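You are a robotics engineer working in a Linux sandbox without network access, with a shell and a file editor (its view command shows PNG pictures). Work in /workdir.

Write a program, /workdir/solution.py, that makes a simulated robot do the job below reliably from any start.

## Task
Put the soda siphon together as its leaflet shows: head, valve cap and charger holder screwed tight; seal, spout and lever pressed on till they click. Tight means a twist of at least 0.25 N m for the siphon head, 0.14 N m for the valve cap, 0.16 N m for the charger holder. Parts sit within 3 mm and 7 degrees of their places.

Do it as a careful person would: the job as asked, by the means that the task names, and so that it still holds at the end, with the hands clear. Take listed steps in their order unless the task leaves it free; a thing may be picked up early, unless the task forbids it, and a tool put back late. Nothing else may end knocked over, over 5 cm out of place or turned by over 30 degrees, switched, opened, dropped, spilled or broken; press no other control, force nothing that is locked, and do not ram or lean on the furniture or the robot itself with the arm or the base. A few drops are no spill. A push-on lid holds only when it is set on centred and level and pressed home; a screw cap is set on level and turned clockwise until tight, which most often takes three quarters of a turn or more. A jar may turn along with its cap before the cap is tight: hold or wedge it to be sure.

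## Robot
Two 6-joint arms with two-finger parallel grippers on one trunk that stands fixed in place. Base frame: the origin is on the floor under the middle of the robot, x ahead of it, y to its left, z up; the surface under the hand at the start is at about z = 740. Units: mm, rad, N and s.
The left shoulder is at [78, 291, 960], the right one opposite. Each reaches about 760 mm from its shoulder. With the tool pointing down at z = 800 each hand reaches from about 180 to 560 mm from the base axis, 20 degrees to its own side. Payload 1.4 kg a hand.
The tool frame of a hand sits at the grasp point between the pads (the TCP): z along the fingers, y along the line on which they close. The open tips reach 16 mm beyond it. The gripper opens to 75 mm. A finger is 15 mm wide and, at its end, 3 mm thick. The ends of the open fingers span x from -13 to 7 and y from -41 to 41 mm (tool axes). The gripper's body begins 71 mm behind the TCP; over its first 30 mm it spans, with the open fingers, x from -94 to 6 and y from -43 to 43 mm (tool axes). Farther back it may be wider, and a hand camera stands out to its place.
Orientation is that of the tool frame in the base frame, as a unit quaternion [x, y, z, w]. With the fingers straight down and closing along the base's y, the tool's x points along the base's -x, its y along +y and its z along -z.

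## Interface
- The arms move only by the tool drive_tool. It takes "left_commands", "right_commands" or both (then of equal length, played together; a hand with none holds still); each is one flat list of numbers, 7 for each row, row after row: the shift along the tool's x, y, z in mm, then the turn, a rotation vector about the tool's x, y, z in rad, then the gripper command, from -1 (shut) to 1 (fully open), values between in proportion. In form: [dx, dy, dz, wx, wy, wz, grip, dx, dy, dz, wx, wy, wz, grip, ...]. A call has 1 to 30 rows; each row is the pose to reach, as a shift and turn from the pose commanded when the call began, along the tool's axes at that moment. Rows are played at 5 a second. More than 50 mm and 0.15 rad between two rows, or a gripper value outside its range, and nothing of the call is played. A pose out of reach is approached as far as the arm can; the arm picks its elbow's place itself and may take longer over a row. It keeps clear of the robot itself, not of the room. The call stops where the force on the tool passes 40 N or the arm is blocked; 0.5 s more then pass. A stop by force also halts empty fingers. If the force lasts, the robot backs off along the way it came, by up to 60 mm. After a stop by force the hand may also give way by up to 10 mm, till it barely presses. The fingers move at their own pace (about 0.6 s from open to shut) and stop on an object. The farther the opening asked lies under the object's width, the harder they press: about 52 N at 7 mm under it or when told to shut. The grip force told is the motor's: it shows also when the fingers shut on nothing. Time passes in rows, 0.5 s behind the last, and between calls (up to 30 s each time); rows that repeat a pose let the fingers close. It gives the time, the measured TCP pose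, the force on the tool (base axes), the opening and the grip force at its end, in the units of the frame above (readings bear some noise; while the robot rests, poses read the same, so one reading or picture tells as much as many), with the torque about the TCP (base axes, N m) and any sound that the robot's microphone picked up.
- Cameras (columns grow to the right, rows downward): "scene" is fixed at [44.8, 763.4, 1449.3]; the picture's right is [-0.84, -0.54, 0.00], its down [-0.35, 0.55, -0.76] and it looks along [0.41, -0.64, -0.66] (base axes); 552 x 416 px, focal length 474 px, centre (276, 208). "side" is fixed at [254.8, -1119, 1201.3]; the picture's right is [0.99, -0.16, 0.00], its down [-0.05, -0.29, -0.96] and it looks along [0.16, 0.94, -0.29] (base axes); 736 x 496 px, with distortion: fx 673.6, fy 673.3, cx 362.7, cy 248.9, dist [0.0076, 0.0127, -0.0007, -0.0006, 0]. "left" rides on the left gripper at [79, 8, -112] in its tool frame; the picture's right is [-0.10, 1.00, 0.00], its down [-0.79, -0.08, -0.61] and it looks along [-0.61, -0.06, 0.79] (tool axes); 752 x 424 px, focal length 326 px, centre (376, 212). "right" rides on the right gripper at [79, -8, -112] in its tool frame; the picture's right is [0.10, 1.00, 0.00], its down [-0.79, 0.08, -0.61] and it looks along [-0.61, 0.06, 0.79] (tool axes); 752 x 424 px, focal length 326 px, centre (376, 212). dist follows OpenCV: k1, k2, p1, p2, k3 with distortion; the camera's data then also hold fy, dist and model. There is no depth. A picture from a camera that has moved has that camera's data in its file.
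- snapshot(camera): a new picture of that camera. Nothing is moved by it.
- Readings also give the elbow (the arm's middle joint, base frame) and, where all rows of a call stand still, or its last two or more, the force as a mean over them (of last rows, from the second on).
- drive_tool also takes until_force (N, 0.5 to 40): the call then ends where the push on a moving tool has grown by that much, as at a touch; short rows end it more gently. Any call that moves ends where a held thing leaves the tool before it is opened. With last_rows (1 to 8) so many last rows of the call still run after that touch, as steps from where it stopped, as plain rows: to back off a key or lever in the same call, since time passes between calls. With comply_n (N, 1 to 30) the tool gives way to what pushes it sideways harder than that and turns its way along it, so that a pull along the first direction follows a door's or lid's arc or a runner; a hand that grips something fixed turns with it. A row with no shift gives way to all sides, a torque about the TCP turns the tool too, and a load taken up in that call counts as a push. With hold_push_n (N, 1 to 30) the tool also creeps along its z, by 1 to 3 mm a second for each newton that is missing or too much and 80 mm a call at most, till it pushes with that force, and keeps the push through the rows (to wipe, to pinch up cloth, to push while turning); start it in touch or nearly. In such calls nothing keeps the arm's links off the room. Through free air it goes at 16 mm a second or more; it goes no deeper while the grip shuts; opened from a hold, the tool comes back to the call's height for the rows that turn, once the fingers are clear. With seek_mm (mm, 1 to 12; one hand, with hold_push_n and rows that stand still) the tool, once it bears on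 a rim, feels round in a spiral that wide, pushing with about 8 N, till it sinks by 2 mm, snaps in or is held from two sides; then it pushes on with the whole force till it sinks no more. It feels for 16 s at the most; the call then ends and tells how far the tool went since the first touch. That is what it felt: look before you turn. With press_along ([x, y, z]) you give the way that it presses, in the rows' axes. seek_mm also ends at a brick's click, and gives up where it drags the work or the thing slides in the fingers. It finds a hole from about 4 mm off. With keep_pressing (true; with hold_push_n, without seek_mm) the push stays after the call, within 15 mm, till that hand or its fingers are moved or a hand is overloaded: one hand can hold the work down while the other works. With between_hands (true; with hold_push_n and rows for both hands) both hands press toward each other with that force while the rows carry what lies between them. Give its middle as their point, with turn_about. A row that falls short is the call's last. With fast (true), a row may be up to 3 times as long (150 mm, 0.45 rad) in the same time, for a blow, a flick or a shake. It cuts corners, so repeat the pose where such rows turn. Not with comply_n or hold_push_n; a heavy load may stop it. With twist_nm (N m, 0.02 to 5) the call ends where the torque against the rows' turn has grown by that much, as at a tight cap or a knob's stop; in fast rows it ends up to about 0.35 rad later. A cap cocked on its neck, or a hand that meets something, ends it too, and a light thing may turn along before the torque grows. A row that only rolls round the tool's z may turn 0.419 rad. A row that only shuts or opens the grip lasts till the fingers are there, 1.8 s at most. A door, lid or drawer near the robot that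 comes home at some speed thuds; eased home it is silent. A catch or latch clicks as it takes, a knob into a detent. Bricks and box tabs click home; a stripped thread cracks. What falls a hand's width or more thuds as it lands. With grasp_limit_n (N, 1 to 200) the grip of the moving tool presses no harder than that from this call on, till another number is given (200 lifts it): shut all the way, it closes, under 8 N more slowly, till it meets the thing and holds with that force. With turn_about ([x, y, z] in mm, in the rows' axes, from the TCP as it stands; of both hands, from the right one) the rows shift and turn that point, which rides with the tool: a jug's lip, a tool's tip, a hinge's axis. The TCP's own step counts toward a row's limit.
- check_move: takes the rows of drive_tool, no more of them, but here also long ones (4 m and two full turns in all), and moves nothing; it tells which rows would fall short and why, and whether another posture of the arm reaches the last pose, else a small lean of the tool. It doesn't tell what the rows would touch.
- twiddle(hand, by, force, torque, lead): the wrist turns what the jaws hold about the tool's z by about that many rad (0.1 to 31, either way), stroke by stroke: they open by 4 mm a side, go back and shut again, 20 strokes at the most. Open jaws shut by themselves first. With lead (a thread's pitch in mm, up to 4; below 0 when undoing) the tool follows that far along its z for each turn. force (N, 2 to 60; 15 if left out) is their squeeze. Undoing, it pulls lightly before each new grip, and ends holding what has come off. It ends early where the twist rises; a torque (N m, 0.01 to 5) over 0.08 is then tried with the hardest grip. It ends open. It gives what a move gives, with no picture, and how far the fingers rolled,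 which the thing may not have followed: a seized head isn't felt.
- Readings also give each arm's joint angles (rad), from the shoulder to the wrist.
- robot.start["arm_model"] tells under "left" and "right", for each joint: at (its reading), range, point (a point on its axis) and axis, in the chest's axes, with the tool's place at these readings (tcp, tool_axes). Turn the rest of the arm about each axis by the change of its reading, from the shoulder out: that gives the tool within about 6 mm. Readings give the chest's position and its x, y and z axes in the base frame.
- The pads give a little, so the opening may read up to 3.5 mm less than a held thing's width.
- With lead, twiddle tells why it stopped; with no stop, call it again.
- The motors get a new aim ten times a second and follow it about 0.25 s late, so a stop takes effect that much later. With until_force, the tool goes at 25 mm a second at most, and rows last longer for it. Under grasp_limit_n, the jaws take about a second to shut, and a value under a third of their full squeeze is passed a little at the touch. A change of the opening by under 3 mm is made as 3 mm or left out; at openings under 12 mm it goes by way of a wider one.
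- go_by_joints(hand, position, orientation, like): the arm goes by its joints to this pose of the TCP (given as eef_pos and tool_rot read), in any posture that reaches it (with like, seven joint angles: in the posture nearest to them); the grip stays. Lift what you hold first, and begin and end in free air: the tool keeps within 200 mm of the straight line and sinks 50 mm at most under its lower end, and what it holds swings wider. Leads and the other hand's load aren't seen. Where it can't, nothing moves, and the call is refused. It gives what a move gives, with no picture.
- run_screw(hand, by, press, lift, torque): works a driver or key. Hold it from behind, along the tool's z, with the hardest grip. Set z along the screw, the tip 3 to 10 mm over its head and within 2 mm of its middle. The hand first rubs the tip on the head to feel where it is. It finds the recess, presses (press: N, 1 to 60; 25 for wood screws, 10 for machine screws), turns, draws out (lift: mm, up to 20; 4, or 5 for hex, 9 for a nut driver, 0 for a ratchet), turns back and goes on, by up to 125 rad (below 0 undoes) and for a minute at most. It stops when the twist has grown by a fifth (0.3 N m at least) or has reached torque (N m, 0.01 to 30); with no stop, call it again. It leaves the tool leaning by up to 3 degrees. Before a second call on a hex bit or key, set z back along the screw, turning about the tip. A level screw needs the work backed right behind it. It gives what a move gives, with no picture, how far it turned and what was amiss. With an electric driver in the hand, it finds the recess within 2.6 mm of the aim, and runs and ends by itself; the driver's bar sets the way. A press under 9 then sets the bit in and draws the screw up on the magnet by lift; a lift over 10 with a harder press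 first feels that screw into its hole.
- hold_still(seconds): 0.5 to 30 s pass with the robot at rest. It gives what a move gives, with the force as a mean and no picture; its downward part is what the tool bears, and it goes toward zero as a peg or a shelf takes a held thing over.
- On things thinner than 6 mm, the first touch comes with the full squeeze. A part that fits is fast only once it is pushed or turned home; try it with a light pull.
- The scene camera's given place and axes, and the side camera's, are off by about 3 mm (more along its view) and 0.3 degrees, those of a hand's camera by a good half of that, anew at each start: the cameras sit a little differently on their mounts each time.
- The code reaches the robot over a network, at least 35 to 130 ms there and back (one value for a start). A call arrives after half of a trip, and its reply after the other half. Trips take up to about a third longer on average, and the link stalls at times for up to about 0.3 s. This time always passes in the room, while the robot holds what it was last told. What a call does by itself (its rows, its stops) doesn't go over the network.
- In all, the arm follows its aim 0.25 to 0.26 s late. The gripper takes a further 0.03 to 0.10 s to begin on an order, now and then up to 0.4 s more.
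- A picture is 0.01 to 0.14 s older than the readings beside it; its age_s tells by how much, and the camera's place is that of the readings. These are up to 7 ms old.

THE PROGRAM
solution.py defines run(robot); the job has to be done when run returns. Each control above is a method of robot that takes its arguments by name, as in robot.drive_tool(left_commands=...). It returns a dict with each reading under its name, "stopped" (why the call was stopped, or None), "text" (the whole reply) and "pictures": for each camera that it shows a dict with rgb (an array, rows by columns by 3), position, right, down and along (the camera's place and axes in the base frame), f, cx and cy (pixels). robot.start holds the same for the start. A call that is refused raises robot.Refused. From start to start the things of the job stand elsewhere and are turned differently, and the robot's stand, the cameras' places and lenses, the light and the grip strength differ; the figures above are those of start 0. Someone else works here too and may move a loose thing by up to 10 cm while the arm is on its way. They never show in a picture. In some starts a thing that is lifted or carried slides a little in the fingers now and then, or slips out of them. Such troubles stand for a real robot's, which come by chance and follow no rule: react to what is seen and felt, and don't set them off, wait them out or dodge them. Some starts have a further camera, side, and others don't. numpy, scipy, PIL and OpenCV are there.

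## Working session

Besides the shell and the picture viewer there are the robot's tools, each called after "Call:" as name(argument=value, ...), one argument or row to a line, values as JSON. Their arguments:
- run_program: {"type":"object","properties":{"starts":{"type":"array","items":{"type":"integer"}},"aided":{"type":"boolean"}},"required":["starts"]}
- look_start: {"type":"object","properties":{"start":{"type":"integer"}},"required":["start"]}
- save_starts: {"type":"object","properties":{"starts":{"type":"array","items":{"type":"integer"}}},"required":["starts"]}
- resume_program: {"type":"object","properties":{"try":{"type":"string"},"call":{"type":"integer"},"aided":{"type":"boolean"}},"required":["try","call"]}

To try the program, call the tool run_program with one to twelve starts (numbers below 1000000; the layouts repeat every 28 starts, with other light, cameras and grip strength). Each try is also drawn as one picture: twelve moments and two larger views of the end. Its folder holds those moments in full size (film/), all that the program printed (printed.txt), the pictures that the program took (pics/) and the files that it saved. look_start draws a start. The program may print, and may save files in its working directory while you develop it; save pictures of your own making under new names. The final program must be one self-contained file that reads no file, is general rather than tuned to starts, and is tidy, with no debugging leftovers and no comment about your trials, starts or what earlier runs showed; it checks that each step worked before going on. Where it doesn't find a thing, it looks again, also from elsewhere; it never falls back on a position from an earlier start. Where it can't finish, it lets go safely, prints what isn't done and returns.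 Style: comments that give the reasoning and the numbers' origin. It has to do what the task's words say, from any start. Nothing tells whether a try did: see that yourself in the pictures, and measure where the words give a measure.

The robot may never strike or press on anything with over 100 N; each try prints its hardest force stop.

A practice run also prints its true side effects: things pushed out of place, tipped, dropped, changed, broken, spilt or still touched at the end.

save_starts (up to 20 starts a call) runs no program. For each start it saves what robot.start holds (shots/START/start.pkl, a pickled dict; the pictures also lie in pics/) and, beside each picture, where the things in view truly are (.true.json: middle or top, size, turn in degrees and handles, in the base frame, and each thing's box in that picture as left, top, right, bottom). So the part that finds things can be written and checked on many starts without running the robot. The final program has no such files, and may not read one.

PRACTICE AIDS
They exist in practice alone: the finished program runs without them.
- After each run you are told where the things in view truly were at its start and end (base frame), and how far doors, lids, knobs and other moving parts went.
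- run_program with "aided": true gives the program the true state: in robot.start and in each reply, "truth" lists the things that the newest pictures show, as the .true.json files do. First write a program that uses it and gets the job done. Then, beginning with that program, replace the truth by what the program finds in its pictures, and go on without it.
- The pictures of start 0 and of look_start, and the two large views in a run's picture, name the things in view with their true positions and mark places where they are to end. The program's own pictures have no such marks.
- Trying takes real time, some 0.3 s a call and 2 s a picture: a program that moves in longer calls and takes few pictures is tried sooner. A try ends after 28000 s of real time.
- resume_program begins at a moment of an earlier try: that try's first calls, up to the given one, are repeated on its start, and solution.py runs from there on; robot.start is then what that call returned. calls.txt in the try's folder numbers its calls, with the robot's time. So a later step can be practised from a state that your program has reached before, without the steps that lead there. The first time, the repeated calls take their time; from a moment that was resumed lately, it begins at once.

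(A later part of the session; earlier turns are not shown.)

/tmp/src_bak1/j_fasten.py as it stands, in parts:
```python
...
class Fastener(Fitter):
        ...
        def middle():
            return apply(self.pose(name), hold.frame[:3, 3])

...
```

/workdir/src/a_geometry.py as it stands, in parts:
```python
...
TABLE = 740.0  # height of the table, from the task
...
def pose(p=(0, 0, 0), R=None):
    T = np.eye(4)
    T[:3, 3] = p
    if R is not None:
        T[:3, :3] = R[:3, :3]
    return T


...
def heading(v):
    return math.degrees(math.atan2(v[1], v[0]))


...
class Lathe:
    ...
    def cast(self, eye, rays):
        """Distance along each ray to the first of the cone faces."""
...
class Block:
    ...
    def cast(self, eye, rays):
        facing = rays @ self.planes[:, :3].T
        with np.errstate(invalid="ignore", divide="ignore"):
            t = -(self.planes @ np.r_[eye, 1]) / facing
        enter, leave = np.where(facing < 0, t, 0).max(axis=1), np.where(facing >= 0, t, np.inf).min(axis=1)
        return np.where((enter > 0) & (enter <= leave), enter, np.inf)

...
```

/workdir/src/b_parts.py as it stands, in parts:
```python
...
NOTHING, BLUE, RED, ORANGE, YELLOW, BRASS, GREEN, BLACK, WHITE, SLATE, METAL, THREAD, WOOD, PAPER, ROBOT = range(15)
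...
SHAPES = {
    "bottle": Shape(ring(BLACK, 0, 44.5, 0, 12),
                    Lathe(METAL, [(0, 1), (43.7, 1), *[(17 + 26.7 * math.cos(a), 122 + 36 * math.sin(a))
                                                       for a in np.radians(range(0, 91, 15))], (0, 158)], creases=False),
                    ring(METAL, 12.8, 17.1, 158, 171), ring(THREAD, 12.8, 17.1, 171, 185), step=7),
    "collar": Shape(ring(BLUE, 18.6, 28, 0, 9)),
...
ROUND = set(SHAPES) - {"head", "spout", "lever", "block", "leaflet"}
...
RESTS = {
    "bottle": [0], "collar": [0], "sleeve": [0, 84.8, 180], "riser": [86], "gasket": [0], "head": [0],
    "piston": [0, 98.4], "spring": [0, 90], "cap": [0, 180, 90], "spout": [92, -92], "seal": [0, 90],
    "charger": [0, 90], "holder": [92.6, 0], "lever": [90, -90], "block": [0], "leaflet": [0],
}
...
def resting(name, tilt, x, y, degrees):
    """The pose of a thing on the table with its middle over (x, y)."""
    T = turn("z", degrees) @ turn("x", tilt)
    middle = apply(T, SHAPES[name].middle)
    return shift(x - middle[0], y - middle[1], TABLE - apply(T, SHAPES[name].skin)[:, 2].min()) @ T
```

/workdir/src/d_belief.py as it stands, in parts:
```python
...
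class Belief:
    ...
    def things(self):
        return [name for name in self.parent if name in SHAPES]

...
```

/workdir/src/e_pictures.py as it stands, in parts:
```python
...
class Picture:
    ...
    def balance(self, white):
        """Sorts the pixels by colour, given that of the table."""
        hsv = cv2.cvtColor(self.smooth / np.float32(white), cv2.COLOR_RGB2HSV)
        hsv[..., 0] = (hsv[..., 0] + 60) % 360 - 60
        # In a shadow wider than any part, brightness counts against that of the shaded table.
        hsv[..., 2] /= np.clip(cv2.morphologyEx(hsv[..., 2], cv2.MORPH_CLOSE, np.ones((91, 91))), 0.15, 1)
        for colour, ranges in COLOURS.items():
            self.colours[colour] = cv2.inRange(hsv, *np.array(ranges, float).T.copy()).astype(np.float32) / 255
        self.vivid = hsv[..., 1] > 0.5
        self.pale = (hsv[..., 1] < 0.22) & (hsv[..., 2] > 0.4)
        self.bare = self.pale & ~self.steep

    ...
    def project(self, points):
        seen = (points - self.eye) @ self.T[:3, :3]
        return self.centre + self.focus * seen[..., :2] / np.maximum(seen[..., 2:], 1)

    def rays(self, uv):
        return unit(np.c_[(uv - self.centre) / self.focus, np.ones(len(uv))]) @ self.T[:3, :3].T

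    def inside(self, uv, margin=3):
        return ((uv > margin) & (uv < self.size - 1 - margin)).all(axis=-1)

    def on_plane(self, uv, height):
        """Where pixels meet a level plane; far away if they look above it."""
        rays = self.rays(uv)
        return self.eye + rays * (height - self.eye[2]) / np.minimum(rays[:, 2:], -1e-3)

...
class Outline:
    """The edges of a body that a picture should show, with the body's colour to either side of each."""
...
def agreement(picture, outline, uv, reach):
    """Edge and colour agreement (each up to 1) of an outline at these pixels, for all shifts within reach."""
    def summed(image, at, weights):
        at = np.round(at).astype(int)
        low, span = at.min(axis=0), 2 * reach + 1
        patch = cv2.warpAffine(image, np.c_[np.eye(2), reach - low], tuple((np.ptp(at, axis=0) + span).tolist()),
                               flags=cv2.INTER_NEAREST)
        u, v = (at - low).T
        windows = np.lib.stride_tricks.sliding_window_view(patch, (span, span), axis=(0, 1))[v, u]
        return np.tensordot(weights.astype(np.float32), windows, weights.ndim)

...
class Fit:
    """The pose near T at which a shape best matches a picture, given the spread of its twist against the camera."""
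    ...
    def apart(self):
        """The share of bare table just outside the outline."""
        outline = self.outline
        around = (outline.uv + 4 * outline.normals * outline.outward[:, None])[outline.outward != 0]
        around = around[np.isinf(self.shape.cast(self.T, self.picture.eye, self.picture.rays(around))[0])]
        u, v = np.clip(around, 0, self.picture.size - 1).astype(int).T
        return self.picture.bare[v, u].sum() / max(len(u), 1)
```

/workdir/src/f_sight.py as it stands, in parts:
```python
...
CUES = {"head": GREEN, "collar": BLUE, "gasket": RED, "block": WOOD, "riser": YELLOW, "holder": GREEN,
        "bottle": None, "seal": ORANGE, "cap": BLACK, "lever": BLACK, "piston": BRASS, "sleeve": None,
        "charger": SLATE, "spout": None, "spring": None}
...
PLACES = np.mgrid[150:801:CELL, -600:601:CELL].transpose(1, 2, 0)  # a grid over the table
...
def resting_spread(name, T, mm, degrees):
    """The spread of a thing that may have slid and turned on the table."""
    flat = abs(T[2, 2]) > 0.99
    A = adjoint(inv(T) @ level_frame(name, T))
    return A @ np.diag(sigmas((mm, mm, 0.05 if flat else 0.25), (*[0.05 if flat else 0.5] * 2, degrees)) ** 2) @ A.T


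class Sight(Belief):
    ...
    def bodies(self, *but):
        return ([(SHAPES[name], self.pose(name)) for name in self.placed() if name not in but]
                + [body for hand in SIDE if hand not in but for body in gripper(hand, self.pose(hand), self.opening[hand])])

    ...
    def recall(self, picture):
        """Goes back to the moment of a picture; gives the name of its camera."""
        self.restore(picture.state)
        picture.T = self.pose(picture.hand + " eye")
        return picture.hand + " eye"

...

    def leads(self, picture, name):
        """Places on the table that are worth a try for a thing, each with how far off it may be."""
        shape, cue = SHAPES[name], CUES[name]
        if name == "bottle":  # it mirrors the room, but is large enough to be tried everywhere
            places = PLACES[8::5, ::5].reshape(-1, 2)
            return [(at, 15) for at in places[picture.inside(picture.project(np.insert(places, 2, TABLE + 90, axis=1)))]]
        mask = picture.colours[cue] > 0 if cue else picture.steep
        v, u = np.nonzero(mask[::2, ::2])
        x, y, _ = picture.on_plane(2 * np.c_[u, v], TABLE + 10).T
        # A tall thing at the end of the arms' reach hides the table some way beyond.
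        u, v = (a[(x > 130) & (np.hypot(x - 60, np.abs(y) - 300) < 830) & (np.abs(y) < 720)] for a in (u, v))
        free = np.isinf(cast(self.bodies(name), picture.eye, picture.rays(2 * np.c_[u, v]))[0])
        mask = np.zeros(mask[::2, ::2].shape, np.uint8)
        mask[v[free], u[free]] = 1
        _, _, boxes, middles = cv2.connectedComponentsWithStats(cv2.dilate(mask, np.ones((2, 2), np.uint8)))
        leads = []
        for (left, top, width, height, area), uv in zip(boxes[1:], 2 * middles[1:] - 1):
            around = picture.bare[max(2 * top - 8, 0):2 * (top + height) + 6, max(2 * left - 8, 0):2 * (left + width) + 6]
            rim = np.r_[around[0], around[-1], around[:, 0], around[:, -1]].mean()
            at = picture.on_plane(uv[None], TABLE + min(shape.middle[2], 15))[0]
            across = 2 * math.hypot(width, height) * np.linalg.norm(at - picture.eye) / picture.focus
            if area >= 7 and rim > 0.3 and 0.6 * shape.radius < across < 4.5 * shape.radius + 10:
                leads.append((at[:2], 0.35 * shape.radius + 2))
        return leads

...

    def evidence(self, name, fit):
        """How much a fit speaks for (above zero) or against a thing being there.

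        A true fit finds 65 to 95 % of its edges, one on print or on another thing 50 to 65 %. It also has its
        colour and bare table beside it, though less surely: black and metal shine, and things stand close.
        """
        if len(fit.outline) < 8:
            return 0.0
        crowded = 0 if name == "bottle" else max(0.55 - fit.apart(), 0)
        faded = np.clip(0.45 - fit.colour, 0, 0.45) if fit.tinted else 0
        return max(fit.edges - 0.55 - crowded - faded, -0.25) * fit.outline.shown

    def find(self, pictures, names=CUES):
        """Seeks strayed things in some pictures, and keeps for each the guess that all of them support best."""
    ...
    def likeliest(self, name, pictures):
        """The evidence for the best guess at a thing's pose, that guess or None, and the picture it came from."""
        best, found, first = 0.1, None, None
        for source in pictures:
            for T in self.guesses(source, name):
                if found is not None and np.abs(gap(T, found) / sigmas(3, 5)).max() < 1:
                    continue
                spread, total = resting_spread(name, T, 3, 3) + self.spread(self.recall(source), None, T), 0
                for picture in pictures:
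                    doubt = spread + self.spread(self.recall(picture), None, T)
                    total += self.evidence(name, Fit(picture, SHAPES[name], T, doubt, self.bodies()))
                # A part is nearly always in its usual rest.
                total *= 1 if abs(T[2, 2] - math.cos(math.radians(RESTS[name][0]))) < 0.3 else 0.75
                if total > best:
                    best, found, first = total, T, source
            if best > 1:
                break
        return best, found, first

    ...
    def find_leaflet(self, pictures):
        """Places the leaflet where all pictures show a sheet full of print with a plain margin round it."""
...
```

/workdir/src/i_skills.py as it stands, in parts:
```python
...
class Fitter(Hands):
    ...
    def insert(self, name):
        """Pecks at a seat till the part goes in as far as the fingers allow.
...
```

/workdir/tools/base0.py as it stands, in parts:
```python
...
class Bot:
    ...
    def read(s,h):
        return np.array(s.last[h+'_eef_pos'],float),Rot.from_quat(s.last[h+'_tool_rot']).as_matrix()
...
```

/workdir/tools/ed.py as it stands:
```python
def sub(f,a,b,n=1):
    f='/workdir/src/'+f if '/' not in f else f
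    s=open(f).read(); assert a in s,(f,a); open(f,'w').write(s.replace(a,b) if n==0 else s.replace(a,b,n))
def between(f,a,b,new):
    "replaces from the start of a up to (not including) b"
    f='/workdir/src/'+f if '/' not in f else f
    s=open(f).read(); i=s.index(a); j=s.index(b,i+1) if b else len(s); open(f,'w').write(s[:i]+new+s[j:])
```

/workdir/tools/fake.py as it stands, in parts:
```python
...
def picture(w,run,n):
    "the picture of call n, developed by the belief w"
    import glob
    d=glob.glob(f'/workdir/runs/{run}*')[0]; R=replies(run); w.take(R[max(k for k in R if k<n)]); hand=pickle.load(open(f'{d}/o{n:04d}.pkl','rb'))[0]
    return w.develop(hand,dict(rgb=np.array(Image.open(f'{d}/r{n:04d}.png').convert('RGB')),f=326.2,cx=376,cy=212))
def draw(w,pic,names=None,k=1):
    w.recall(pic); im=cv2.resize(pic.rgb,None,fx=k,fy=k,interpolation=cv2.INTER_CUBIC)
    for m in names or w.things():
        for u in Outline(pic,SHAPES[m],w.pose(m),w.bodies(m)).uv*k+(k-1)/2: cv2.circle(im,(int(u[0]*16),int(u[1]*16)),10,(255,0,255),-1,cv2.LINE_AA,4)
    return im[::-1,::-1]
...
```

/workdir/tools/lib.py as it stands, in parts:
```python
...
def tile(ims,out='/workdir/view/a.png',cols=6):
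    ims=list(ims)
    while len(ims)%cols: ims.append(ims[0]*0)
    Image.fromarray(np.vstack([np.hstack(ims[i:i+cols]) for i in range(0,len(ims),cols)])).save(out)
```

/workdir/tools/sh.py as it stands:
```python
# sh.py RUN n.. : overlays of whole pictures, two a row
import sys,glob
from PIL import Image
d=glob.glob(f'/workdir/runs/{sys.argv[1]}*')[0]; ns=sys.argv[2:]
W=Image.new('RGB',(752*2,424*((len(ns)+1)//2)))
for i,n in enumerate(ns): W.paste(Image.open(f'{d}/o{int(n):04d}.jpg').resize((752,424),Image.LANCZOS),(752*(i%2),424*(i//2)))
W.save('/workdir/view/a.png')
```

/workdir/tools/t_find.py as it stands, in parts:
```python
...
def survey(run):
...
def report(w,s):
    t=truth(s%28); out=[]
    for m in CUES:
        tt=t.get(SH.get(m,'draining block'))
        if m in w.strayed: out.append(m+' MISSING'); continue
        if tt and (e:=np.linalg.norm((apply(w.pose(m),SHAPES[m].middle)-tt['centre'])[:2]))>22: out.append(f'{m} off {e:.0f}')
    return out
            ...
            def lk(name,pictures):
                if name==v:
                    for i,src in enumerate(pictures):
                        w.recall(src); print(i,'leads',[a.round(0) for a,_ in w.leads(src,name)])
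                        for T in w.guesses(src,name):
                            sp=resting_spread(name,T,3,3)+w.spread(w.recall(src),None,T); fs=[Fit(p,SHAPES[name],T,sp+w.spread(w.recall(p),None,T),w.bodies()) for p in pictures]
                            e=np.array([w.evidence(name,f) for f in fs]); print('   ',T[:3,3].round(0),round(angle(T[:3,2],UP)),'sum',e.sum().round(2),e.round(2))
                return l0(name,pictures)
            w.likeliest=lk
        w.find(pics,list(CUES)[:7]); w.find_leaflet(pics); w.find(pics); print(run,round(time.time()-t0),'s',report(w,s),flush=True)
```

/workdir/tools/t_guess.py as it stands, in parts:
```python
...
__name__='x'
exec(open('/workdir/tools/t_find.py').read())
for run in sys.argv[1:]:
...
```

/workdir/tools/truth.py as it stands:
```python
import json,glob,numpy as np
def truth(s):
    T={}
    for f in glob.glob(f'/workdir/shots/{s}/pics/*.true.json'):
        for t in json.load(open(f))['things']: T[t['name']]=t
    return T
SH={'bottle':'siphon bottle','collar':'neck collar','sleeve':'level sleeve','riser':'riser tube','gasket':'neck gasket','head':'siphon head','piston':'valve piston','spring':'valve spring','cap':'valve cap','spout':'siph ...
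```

```bash
cd /workdir; export OPENBLAS_NUM_THREADS=1; python tools/t_find.py 040_start2831 -v sleeve 2>&1 | cut -c1-200 & python tools/t_find.py 040_start2835 -v charger > /tmp/b.txt 2>&1; wait; cut -c1-200 /tmp/b.txt; python -c "
import sys; sys.path.insert(0,'tools')
from truth import truth
for s in (3,7):
    print(s,{k:(v['centre'],v['tilt']) for k,v in truth(s).items()})"
```

```text
0 leads [array([293., 196.]), array([312., 102.]), array([303.,  54.]), array([362.,  12.]), array([374., 107.]), array([432., 467.]), array([ 393., -127.]), array([ 409., -122.]), array([584., 504.])
1 leads [array([367.,   8.]), array([424., 237.]), array([447., 466.]), array([438., 467.]), array([ 403., -122.]), array([493., -56.]), array([639.,  71.]), array([650., -79.]), array([680., 111.]), 
2 leads [array([615., 138.]), array([610., 324.]), array([647., 448.]), array([645., -83.]), array([682., 109.]), array([758.,   2.])]
    [593. 414. 752.] 85 sum -0.17 [ 0.    0.03  0.02 -0.12  0.    0.03 -0.13  0.    0.    0.    0.    0.  ]
    [791.  51. 752.] 84 sum -0.49 [ 0.    0.    0.05 -0.17  0.    0.    0.    0.   -0.25 -0.11  0.    0.  ]
3 leads [array([308., 108.]), array([297., 193.]), array([682., 102.]), array([711., 178.]), array([437., 460.]), array([435., 460.])]
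4 leads [array([531., 375.]), array([531., 352.]), array([553., 236.]), array([531., 193.]), array([556.,  99.]), array([582.,   7.]), array([494., -53.])]
5 leads [array([298., 207.]), array([381., 285.]), array([366., 452.])]
6 leads [array([293., 190.]), array([310., 115.]), array([304.,  44.]), array([363.,  -5.]), array([ 398., -132.]), array([641., -98.]), array([631., 423.]), array([652., 453.]), array([678., 378.]), 
7 leads [array([ 418., -162.]), array([ 401., -130.]), array([493., -74.]), array([647., 413.]), array([724.,  13.]), array([681.,  95.]), array([668., 397.]), array([ 758., -227.]), array([ 784., -18
8 leads [array([ 641., -100.]), array([ 787., -214.]), array([ 787., -190.]), array([ 792., -166.]), array([ 838., -213.]), array([829., 494.]), array([ 844., -110.]), array([ 856., -185.])]
9 leads [array([495., -66.]), array([ 402., -121.]), array([646., -95.]), array([ 862., -126.]), array([ 794., -180.]), array([ 826., -172.]), array([ 844., -170.]), array([ 831., -209.]), array([ 865
10 leads [array([ 206., -280.]), array([ 864., -276.]), array([ 854., -269.]), array([ 877., -251.]), array([ 835., -235.]), array([ 802., -224.]), array([ 407., -142.]), array([ 590., -107.]), array(
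11 leads []
040_start2831 72 s ['sleeve MISSING', 'spring off 376']
0 leads []
1 leads [array([723., -81.])]
2 leads []
3 leads [array([373.,  76.]), array([338.,  86.]), array([381.,  83.]), array([583.,  61.]), array([773., 161.]), array([833., 159.])]
4 leads [array([246., 321.]), array([231., 288.]), array([771., 160.]), array([353.,  56.]), array([362.,  82.])]
5 leads [array([181., 210.]), array([154., 213.])]
6 leads [array([357.,  75.])]
7 leads [array([385.,  57.]), array([381.,  80.]), array([444.,  32.])]
8 leads []
9 leads []
10 leads [array([ 311., -278.]), array([ 403., -237.]), array([ 467., -123.]), array([450.,  30.]), array([383.,  75.]), array([347.,  86.]), array([332., 149.])]
11 leads [array([ 148., -202.]), array([ 269., -196.])]
040_start2835 40 s ['block off 24', 'riser off 27', 'sleeve off 22', 'charger MISSING', 'spring off 31']
3 {'siphon bottle': ([605.0, 203.0, 832.0], 0), 'neck collar': ([450.0, 470.0, 744.0], 0), 'level sleeve': ([373.0, 455.0, 769.0], 0), 'riser tube': ([426.0, 222.0, 750.0], 86), 'neck gasket': ([667.0, 449.0, 743.0], 0), 'valve piston': ([700.0, 101.0, 758.0], 0), 'valve spring': ([317.0, 50.0, 746.0], 0), 'gas charger': ([317.0, 111.0, 772.0], 0), 'siphon head': ([472.0, 85.0, 771.0], 0), 'valve cap': ([506.0, -65.0, 747.0], 0), 'inlet seal': ([306.0, 194.0, 745.0], 0), 'charger holder': ([663.0, -96.0, 756.0], 92), 'siphon spout': ([375.0, 5.0, 747.0], 92), 'siphon lever': ([418.0, -119.0, 749.0], 90), 'draining block': ([576.0, 390.0, 759.0], 0)}
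7 {'siphon bottle': ([643.0, 29.0, 832.0], 0), 'neck collar': ([376.0, 61.0, 744.0], 0), 'level sleeve': ([556.0, 201.0, 769.0], 0), 'riser tube': ([726.0, 267.0, 750.0], 86), 'neck gasket': ([515.0, 143.0, 743.0], 0), 'valve piston': ([559.0, -116.0, 758.0], 0), 'valve spring': ([466.0, 31.0, 746.0], 0), 'gas charger': ([740.0, -99.0, 772.0], 0), 'siphon head': ([654.0, -147.0, 771.0], 0), 'valve cap': ([479.0, -272.0, 747.0], 0), 'inlet seal': ([514.0, 30.0, 745.0], 0), 'charger holder': ([555.0, -330.0, 756.0], 92), 'siphon spout': ([491.0, -111.0, 747.0], 92), 'siphon lever': ([401.0, -140.0, 749.0], 90), 'draining block': ([626.0, 240.0, 759.0], 0)}
```

```bash
cd /workdir; rm -f view/a.png; python tools/sh.py 040_start2831 5 7 9 11 14 17
```

```text
(no output)
```

View /workdir/view/a.png

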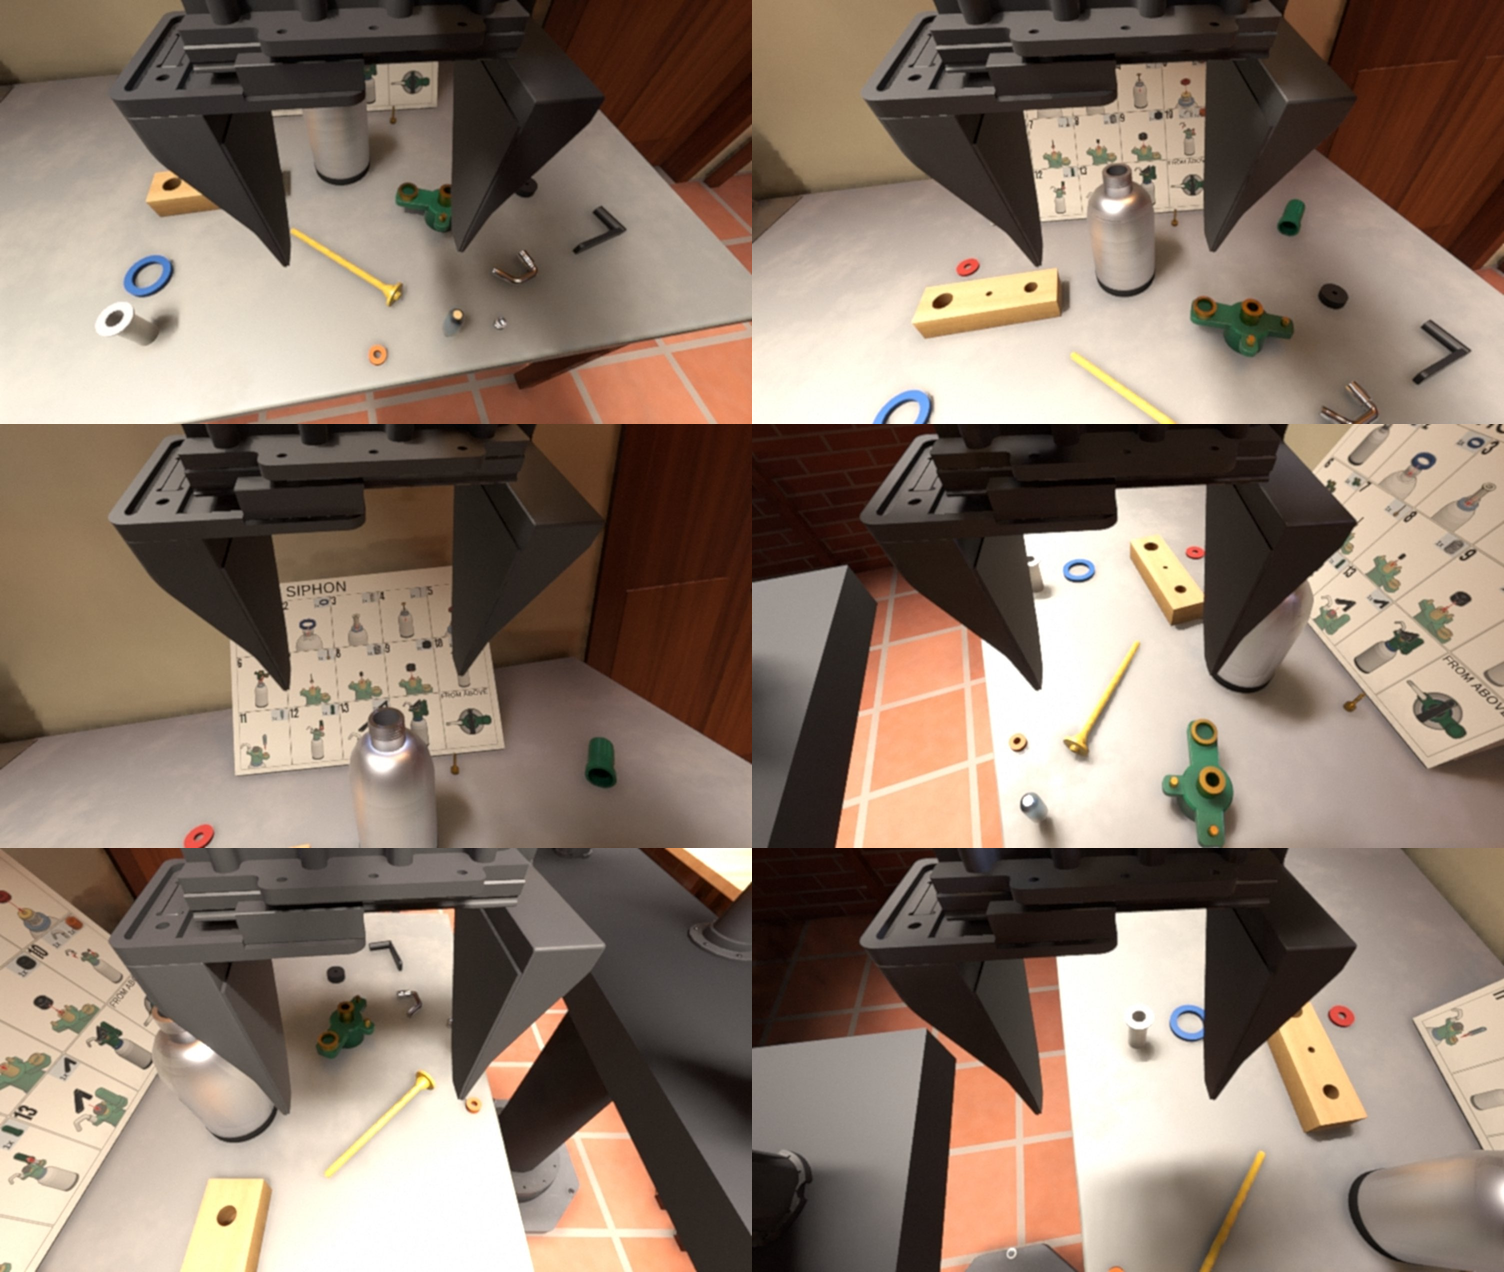

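```bash
cd /workdir; rm -f view/a.png; ns=$(grep ' look ' runs/040_start2835/log.txt | head -12 | awk '{print substr($1,2)}' | tr '\n' ' '); echo $ns; set -- $ns; python tools/sh.py 040_start2835 $2 $7 $8 $9 ${10} ${11}
```

```text
4 6 8 10 13 16 19 21 23 25 28 31
```

View /workdir/view/a.png

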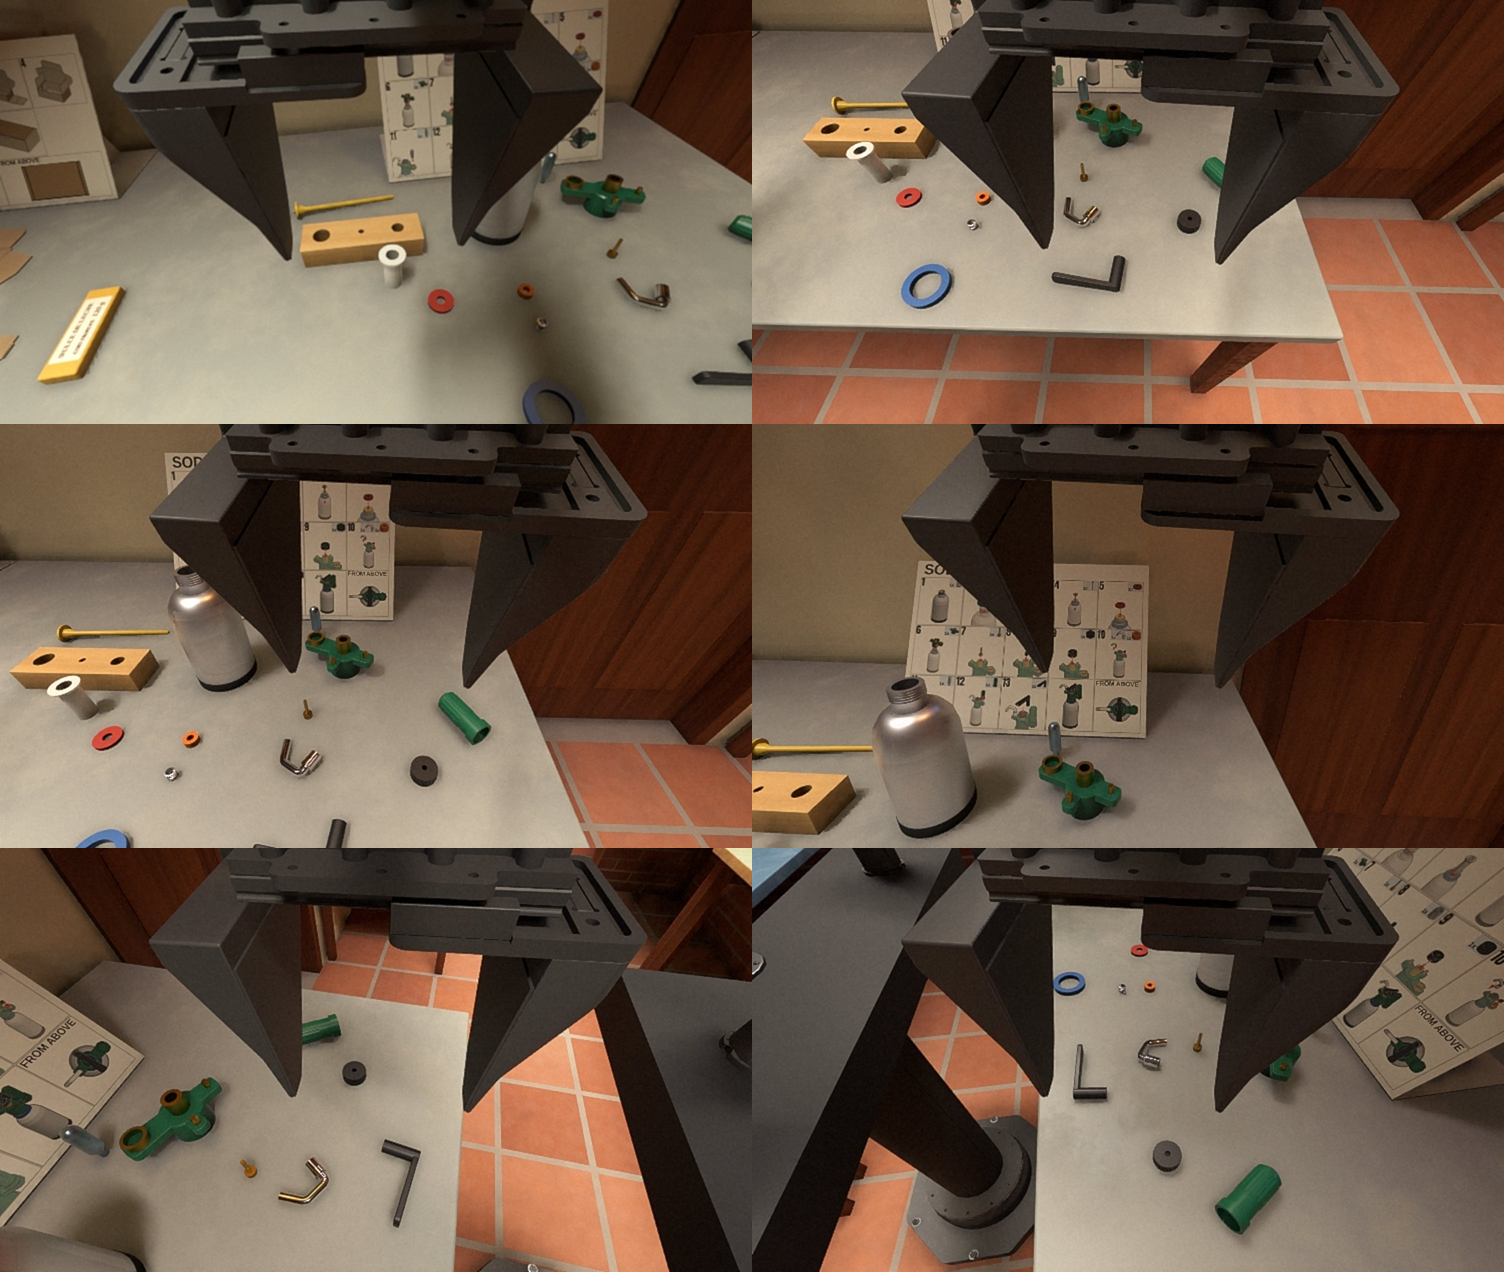

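```bash
cd /workdir; export OPENBLAS_NUM_THREADS=1; cp -r src /tmp/src_bak4; cat > /tmp/e.py <<'EOF'
exec(open('/workdir/tools/ed.py').read())
sub('e_pictures.py',"cv2.inRange(hsv, *np.array(ranges, float).T.copy()).astype(np.float32) / 255","cv2.inRange(hsv, *np.array(ranges, float).T.copy()) // 255")
sub('e_pictures.py',"flags=cv2.INTER_NEAREST)\n        u, v","flags=cv2.INTER_NEAREST).astype(np.float32)\n        u, v")
between('f_sight.py','    def leads(self, picture, name):','    def evidence(self','''    def unexplained(self, picture, mask, name):
        """A mask at half size, less what lies out of reach or belongs to other things."""
        v, u = np.nonzero(mask[::2, ::2])
        x, y, _ = picture.on_plane(2 * np.c_[u, v], TABLE + 10).T
        # A tall thing at the end of the arms' reach hides the table some way beyond.
        u, v = (a[(x > 130) & (np.hypot(x - 60, np.abs(y) - 300) < 830) & (np.abs(y) < 720)] for a in (u, v))
        free = np.isinf(cast(self.bodies(name), picture.eye, picture.rays(2 * np.c_[u, v]))[0])
        mask = np.zeros(mask[::2, ::2].shape, np.uint8)
        mask[v[free], u[free]] = 1
        return mask

    def patches(self, picture, name):
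        """The places of patches of a thing's colour and size on bare table, each with how far off it may be."""
        shape, cue, leads = SHAPES[name], CUES[name], []
        if name == "bottle":  # it mirrors the room, but is large enough to be tried everywhere
            places = PLACES[8::5, ::5].reshape(-1, 2)
            return [(at, 15) for at in places[picture.inside(picture.project(np.insert(places, 2, TABLE + 90, axis=1)))]]
        mask = self.unexplained(picture, picture.colours[cue] if cue else picture.steep, name)
        _, _, boxes, middles = cv2.connectedComponentsWithStats(cv2.dilate(mask, np.ones((2, 2), np.uint8)))
        for (left, top, width, height, area), uv in zip(boxes[1:], 2 * middles[1:] - 1):
            around = picture.bare[max(2 * top - 8, 0):2 * (top + height) + 6, max(2 * left - 8, 0):2 * (left + width) + 6]
            rim = np.r_[around[0], around[-1], around[:, 0], around[:, -1]].mean()
            at = picture.on_plane(uv[None], TABLE + min(shape.middle[2], 15))[0]
            across = 2 * math.hypot(width, height) * np.linalg.norm(at - picture.eye) / picture.focus
            if area >= 7 and rim > 0.3 and 0.6 * shape.radius < across < 4.5 * shape.radius + 10:
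                leads.append((at[:2], 0.35 * shape.radius + 2))
        return leads

    def clutter(self, picture, name):
        """Like patches, but the 40 places that have the most edges which nothing accounts for."""
        beside_table = cv2.blur(np.float32(picture.bare), (25, 25)) > 0.3
        v, u = np.nonzero(self.unexplained(picture, picture.steep & beside_table, name))
        size = np.clip(SHAPES[name].radius, 15, 40)
        cells = np.round(picture.on_plane(2 * np.c_[u, v], TABLE + 10)[:, :2] / size)
        cells, counts = np.unique(cells, axis=0, return_counts=True)
        return [(size * at, 0.45 * size) for at in cells[np.argsort(-counts)[:min(np.sum(counts > 5), 40)]]]

    def guesses(self, picture, name, leads):
        """The poses of a thing that one picture suggests."""
        self.recall(picture)
        shape, others, starts = SHAPES[name], self.bodies(name), []
        for (at, doubt), tilt in itertools.product(leads(picture, name), RESTS[name]):
            tried = []
            for degrees in [0] if name in ROUND and tilt % 180 == 0 else range(0, 360, 10 if shape.radius > 60 else 20):
                T = resting(name, tilt, *at, degrees)
                outline = Outline(picture, shape, T, others if shape.radius > 90 else [])
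                if len(outline) >= 8 and outline.shown > 0.4:
                    reach = int(2 * doubt * picture.focus / np.linalg.norm(T[:3, 3] - picture.eye))
                    tried.append((sum(agreement(picture, outline, outline.uv, min(reach, 70))).max(), T, doubt))
            starts += sorted(tried, key=lambda entry: -entry[0])[:2 if tilt == RESTS[name][0] else 1]
        fits = [Fit(picture, shape, T, resting_spread(name, T, doubt, 7), others)
                for score, T, doubt in sorted(starts, key=lambda entry: -entry[0])[:20] if score > 0.2]
        fits = [fit for fit in fits if fit.outline.shown > 0.4]
        return [fit.T for fit in sorted(fits, key=lambda fit: -self.evidence(name, fit))[:2] if self.evidence(name, fit) > 0]

''')
sub('f_sight.py','''        for source in pictures:
            for T in self.guesses(source, name):
''','''        for leads, source in itertools.product((self.patches, self.clutter), pictures):
            if best > (1 if leads == self.patches else 0.5):
                break
            for T in self.guesses(source, name, leads):
''')
sub('f_sight.py','''            if best > 1:
                break
        return best''','''        return best''')
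sub('tools/t_find.py',"""                    for i,src in enumerate(pictures):
                        w.recall(src); print(i,'leads',[a.round(0) for a,_ in w.leads(src,name)])
                        for T in w.guesses(src,name):""","""                    for ld,(i,src) in itertools.product((w.patches,w.clutter),enumerate(pictures)):
                        w.recall(src); print(i,'leads',len(ld(src,name)),*[a.round(0) for a,_ in ld(src,name)][:12])
                        for T in w.guesses(src,name,ld):""")
sub('tools/t_find.py',"print(run,round(time.time()-t0),'s',report(w,s),flush=True)","print(run,round(time.time()-t0),'s',report(w,s),{m:round(float(v),2) for m,v in w.support.items() if v<.7},flush=True)")
sub('tools/t_find.py',"['centre'])[:2]))>22","['centre'])[:2]))>33")
EOF
python /tmp/e.py; python tools/t_find.py 040_start2831 040_start2828 & python tools/t_find.py 040_start2835 -v charger 2>&1 | cut -c1-170; wait
```

```text
0 leads 0
1 leads 1 [723. -81.]
2 leads 0
3 leads 6 [373.  76.] [338.  86.] [381.  83.] [583.  61.] [773. 161.] [833. 159.]
4 leads 5 [246. 321.] [231. 288.] [771. 160.] [353.  56.] [362.  82.]
5 leads 2 [181. 210.] [154. 213.]
6 leads 1 [357.  75.]
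7 leads 3 [385.  57.] [381.  80.] [444.  32.]
8 leads 0
9 leads 0
10 leads 7 [ 311. -278.] [ 403. -237.] [ 467. -123.] [450.  30.] [383.  75.] [347.  86.] [332. 149.]
11 leads 2 [ 148. -202.] [ 269. -196.]
0 leads 40 [ 466. -100.] [ 466. -133.] [300. 266.] [200. 133.] [300. 400.] [300. 500.] [300. 300.] [300. 167.] [300. 599.] [333.  67.] [ 300. -133.] [300. 366.]
1 leads 40 [ 466. -100.] [ 366. -100.] [500. 633.] [466. 633.] [433. 599.] [ 466. -133.] [433. 633.] [466. -67.] [366. 100.] [599.  -0.] [566. 633.] [533. 200.]
2 leads 40 [633. -33.] [699. 300.] [599.   0.] [699. 266.] [766.  67.] [766. 167.] [766. 100.] [699. 333.] [ 599. -133.] [766. 133.] [699. 233.] [766.  33.]
3 leads 40 [766. 133.] [766. 167.] [833. 167.] [799. 167.] [833. 200.] [300. 133.] [699. 300.] [566.  33.] [699. 266.] [300. 100.] [699. 200.] [566. 167.]
4 leads 40 [233. 300.] [266. 333.] [766. 167.] [300. 333.] [799. 167.] [833. 167.] [300. 366.] [366. 167.] [699. 333.] [699. 300.] [699. 266.] [766. 133.]
5 leads 40 [533. 200.] [300. 300.] [300. 266.] [300. 233.] [233. 233.] [200. 233.] [167. 233.] [300. 333.] [200. 200.] [566. 200.] [300. 400.] [300. 366.]
6 leads 40 [ 466. -133.] [ 466. -100.] [ 366. -167.] [ 300. -200.] [ 300. -100.] [300. 167.] [300. -33.] [ 300. -400.] [300.  67.] [ 300. -300.] [ 300. -133.] [300.  33.]
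7 leads 40 [ 466. -100.] [ 466. -133.] [ 400. -433.] [ 500. -100.] [ 500. -433.] [ 433. -433.] [533. 167.] [ 466. -433.] [500.  33.] [ 400. -167.] [ 533. -466.] [ 533. -5
8 leads 40 [ 633. -200.] [699. 300.] [699. 266.] [699. 233.] [633. 133.] [599. 133.] [699. 200.] [ 766. -233.] [ 599. -167.] [566.  33.] [599.  -0.] [ 633. -433.]
9 leads 40 [ 466. -100.] [ 466. -133.] [ 366. -133.] [ 366. -100.] [ 500. -100.] [ 300. -100.] [ 300. -133.] [ 633. -200.] [266. -67.] [ 400. -167.] [300. -67.] [599.  -0
10 leads 40 [ 233. -300.] [ 266. -333.] [ 300. -333.] [ 300. -233.] [ 766. -233.] [ 300. -300.] [ 266. -300.] [ 300. -266.] [ 633. -200.] [ 466. -133.] [ 266. -266.] [ 56
11 leads 40 [ 633. -200.] [ 200. -233.] [ 233. -233.] [ 200. -200.] [ 566. -433.] [ 167. -233.] [ 300. -233.] [ 533. -300.] [ 167. -200.] [ 599. -433.] [ 300. -266.] [ 50
040_start2835 69 s ['charger MISSING'] {'charger': 0.1}
040_start2831 252 s ['spring off 376'] {'head': 0.45, 'sleeve': 0.41, 'spout': 0.69, 'spring': 0.53}
040_start2828 90 s [] {'head': 0.61, 'sleeve': 0.41, 'spout': 0.66, 'spring': 0.68}
```

```bash
cd /workdir; export OPENBLAS_NUM_THREADS=1; rm -f view/a.png; cat > /tmp/t.py <<'EOF'
import sys; sys.argv=['x']; __name__='x'
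exec(open('/workdir/tools/t_find.py').read())
w,pics,s=survey('040_start2835'); w.find(pics,list(CUES)[:7]); w.find_leaflet(pics); w.find(pics,[m for m in CUES if m!='charger'])
print(w.pose('leaflet')[:3,3],heading(w.pose('leaflet')[:3,0]), w.pose('head')[:3,3])
ims=[]
for i in (8,9):
    p=pics[i]; ims.append(draw(w,p)); m=w.unexplained(p,p.steep,'charger'); im=p.rgb.copy(); im[cv2.resize(m,None,fx=2,fy=2,interpolation=0)>0]=(255,0,0); im[p.colours[SLATE]>0]=(0,0,255); ims.append(im[::-1,::-1])
    T=resting('charger',0,734,-99,0); f=Fit(p,SHAPES['charger'],T,resting_spread('charger',T,8,3),w.bodies()); print(f.T[:3,3],f.edges,f.colour,f.apart(),f.outline.shown,w.evidence('charger',f))
tile(ims,cols=2)
EOF
python /tmp/t.py; grep -o '"name": "leaflet"[^}]*' -r runs/040_start2835/pics/*.json | head -2
```

```text
[ 737.31 -180.24  740.  ] 52.0 [ 640.29 -147.99  740.01]
[734. -99. 740.] 0.0 0.0 0.0 0.0 0.0
[734. -99. 740.] 0.0 0.0 0.0 0.0 0.0
```

View /workdir/view/a.png

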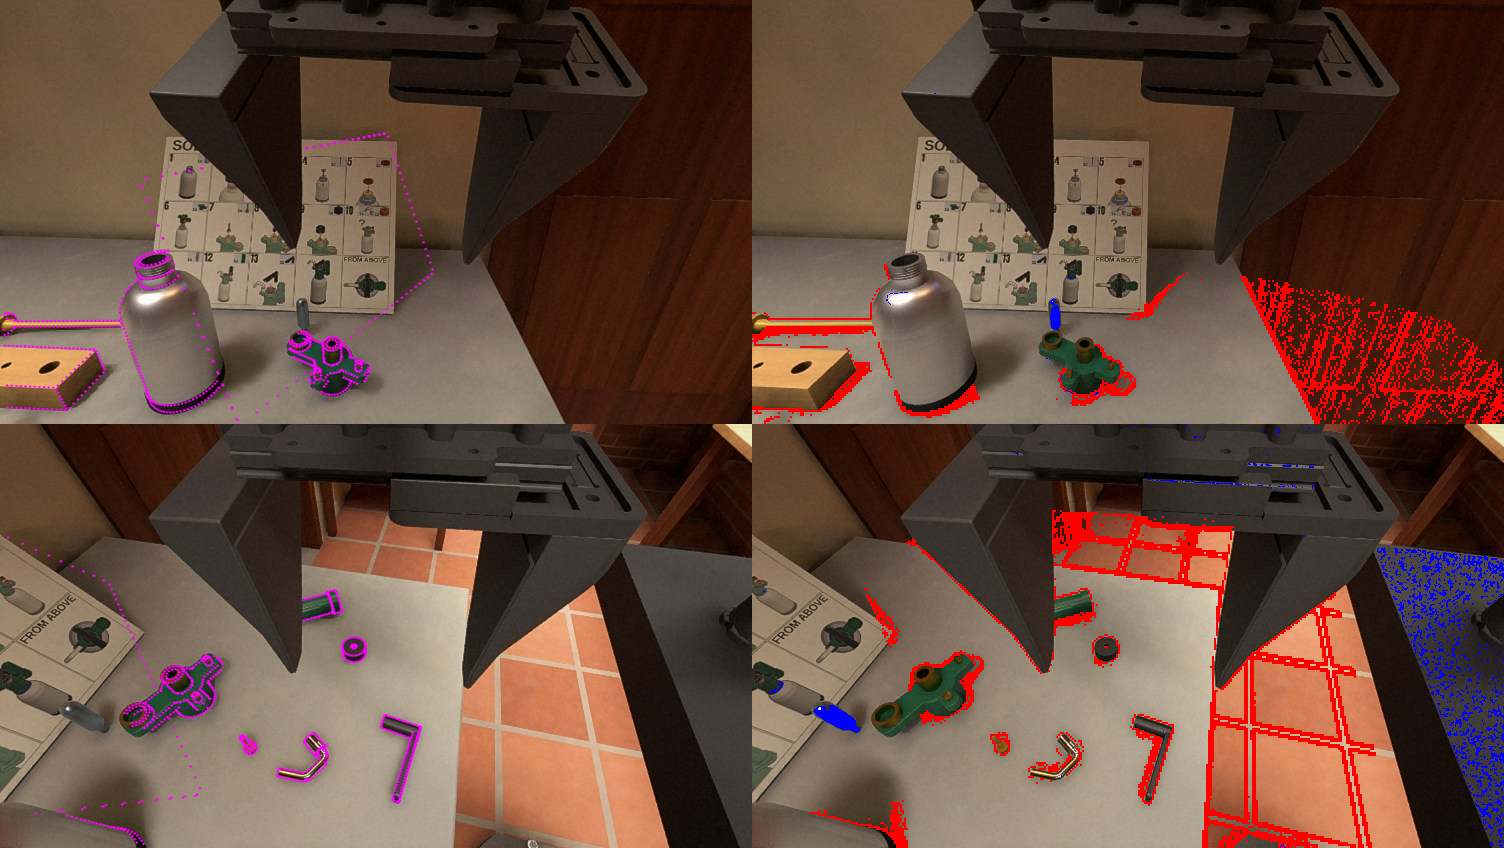

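```bash
cd /workdir; export OPENBLAS_NUM_THREADS=1; rm -f view/a.png; cat > /tmp/t.py <<'EOF'
import sys; sys.argv=['x']; __name__='x'
exec(open('/workdir/tools/t_find.py').read())
w,pics,s=survey('040_start2835'); w.find(pics,list(CUES)[:7])
ims=[]
for p in pics:
    w.recall(p)
    busy = cv2.blur(np.float32(p.steep & ~p.vivid), (19, 19))
    g=p.smooth.mean(axis=2); bh=cv2.morphologyEx(g,cv2.MORPH_BLACKHAT,np.ones((9,9)))/(cv2.morphologyEx(g,cv2.MORPH_CLOSE,np.ones((9,9)))+20)
    b2=cv2.blur(np.float32(bh>0.15),(19,19))
    a=np.hstack([cv2.resize(p.rgb,(250,141),interpolation=3)[::-1,::-1]]+[np.dstack([cv2.resize(np.uint8(255*np.minimum(b,1)),(250,141),interpolation=3)[::-1,::-1]]*3) for b in (busy/.3,b2/.15)])
    ims.append(a)
tile(ims,cols=2)
EOF
python /tmp/t.py
```

```text
(no output)
```

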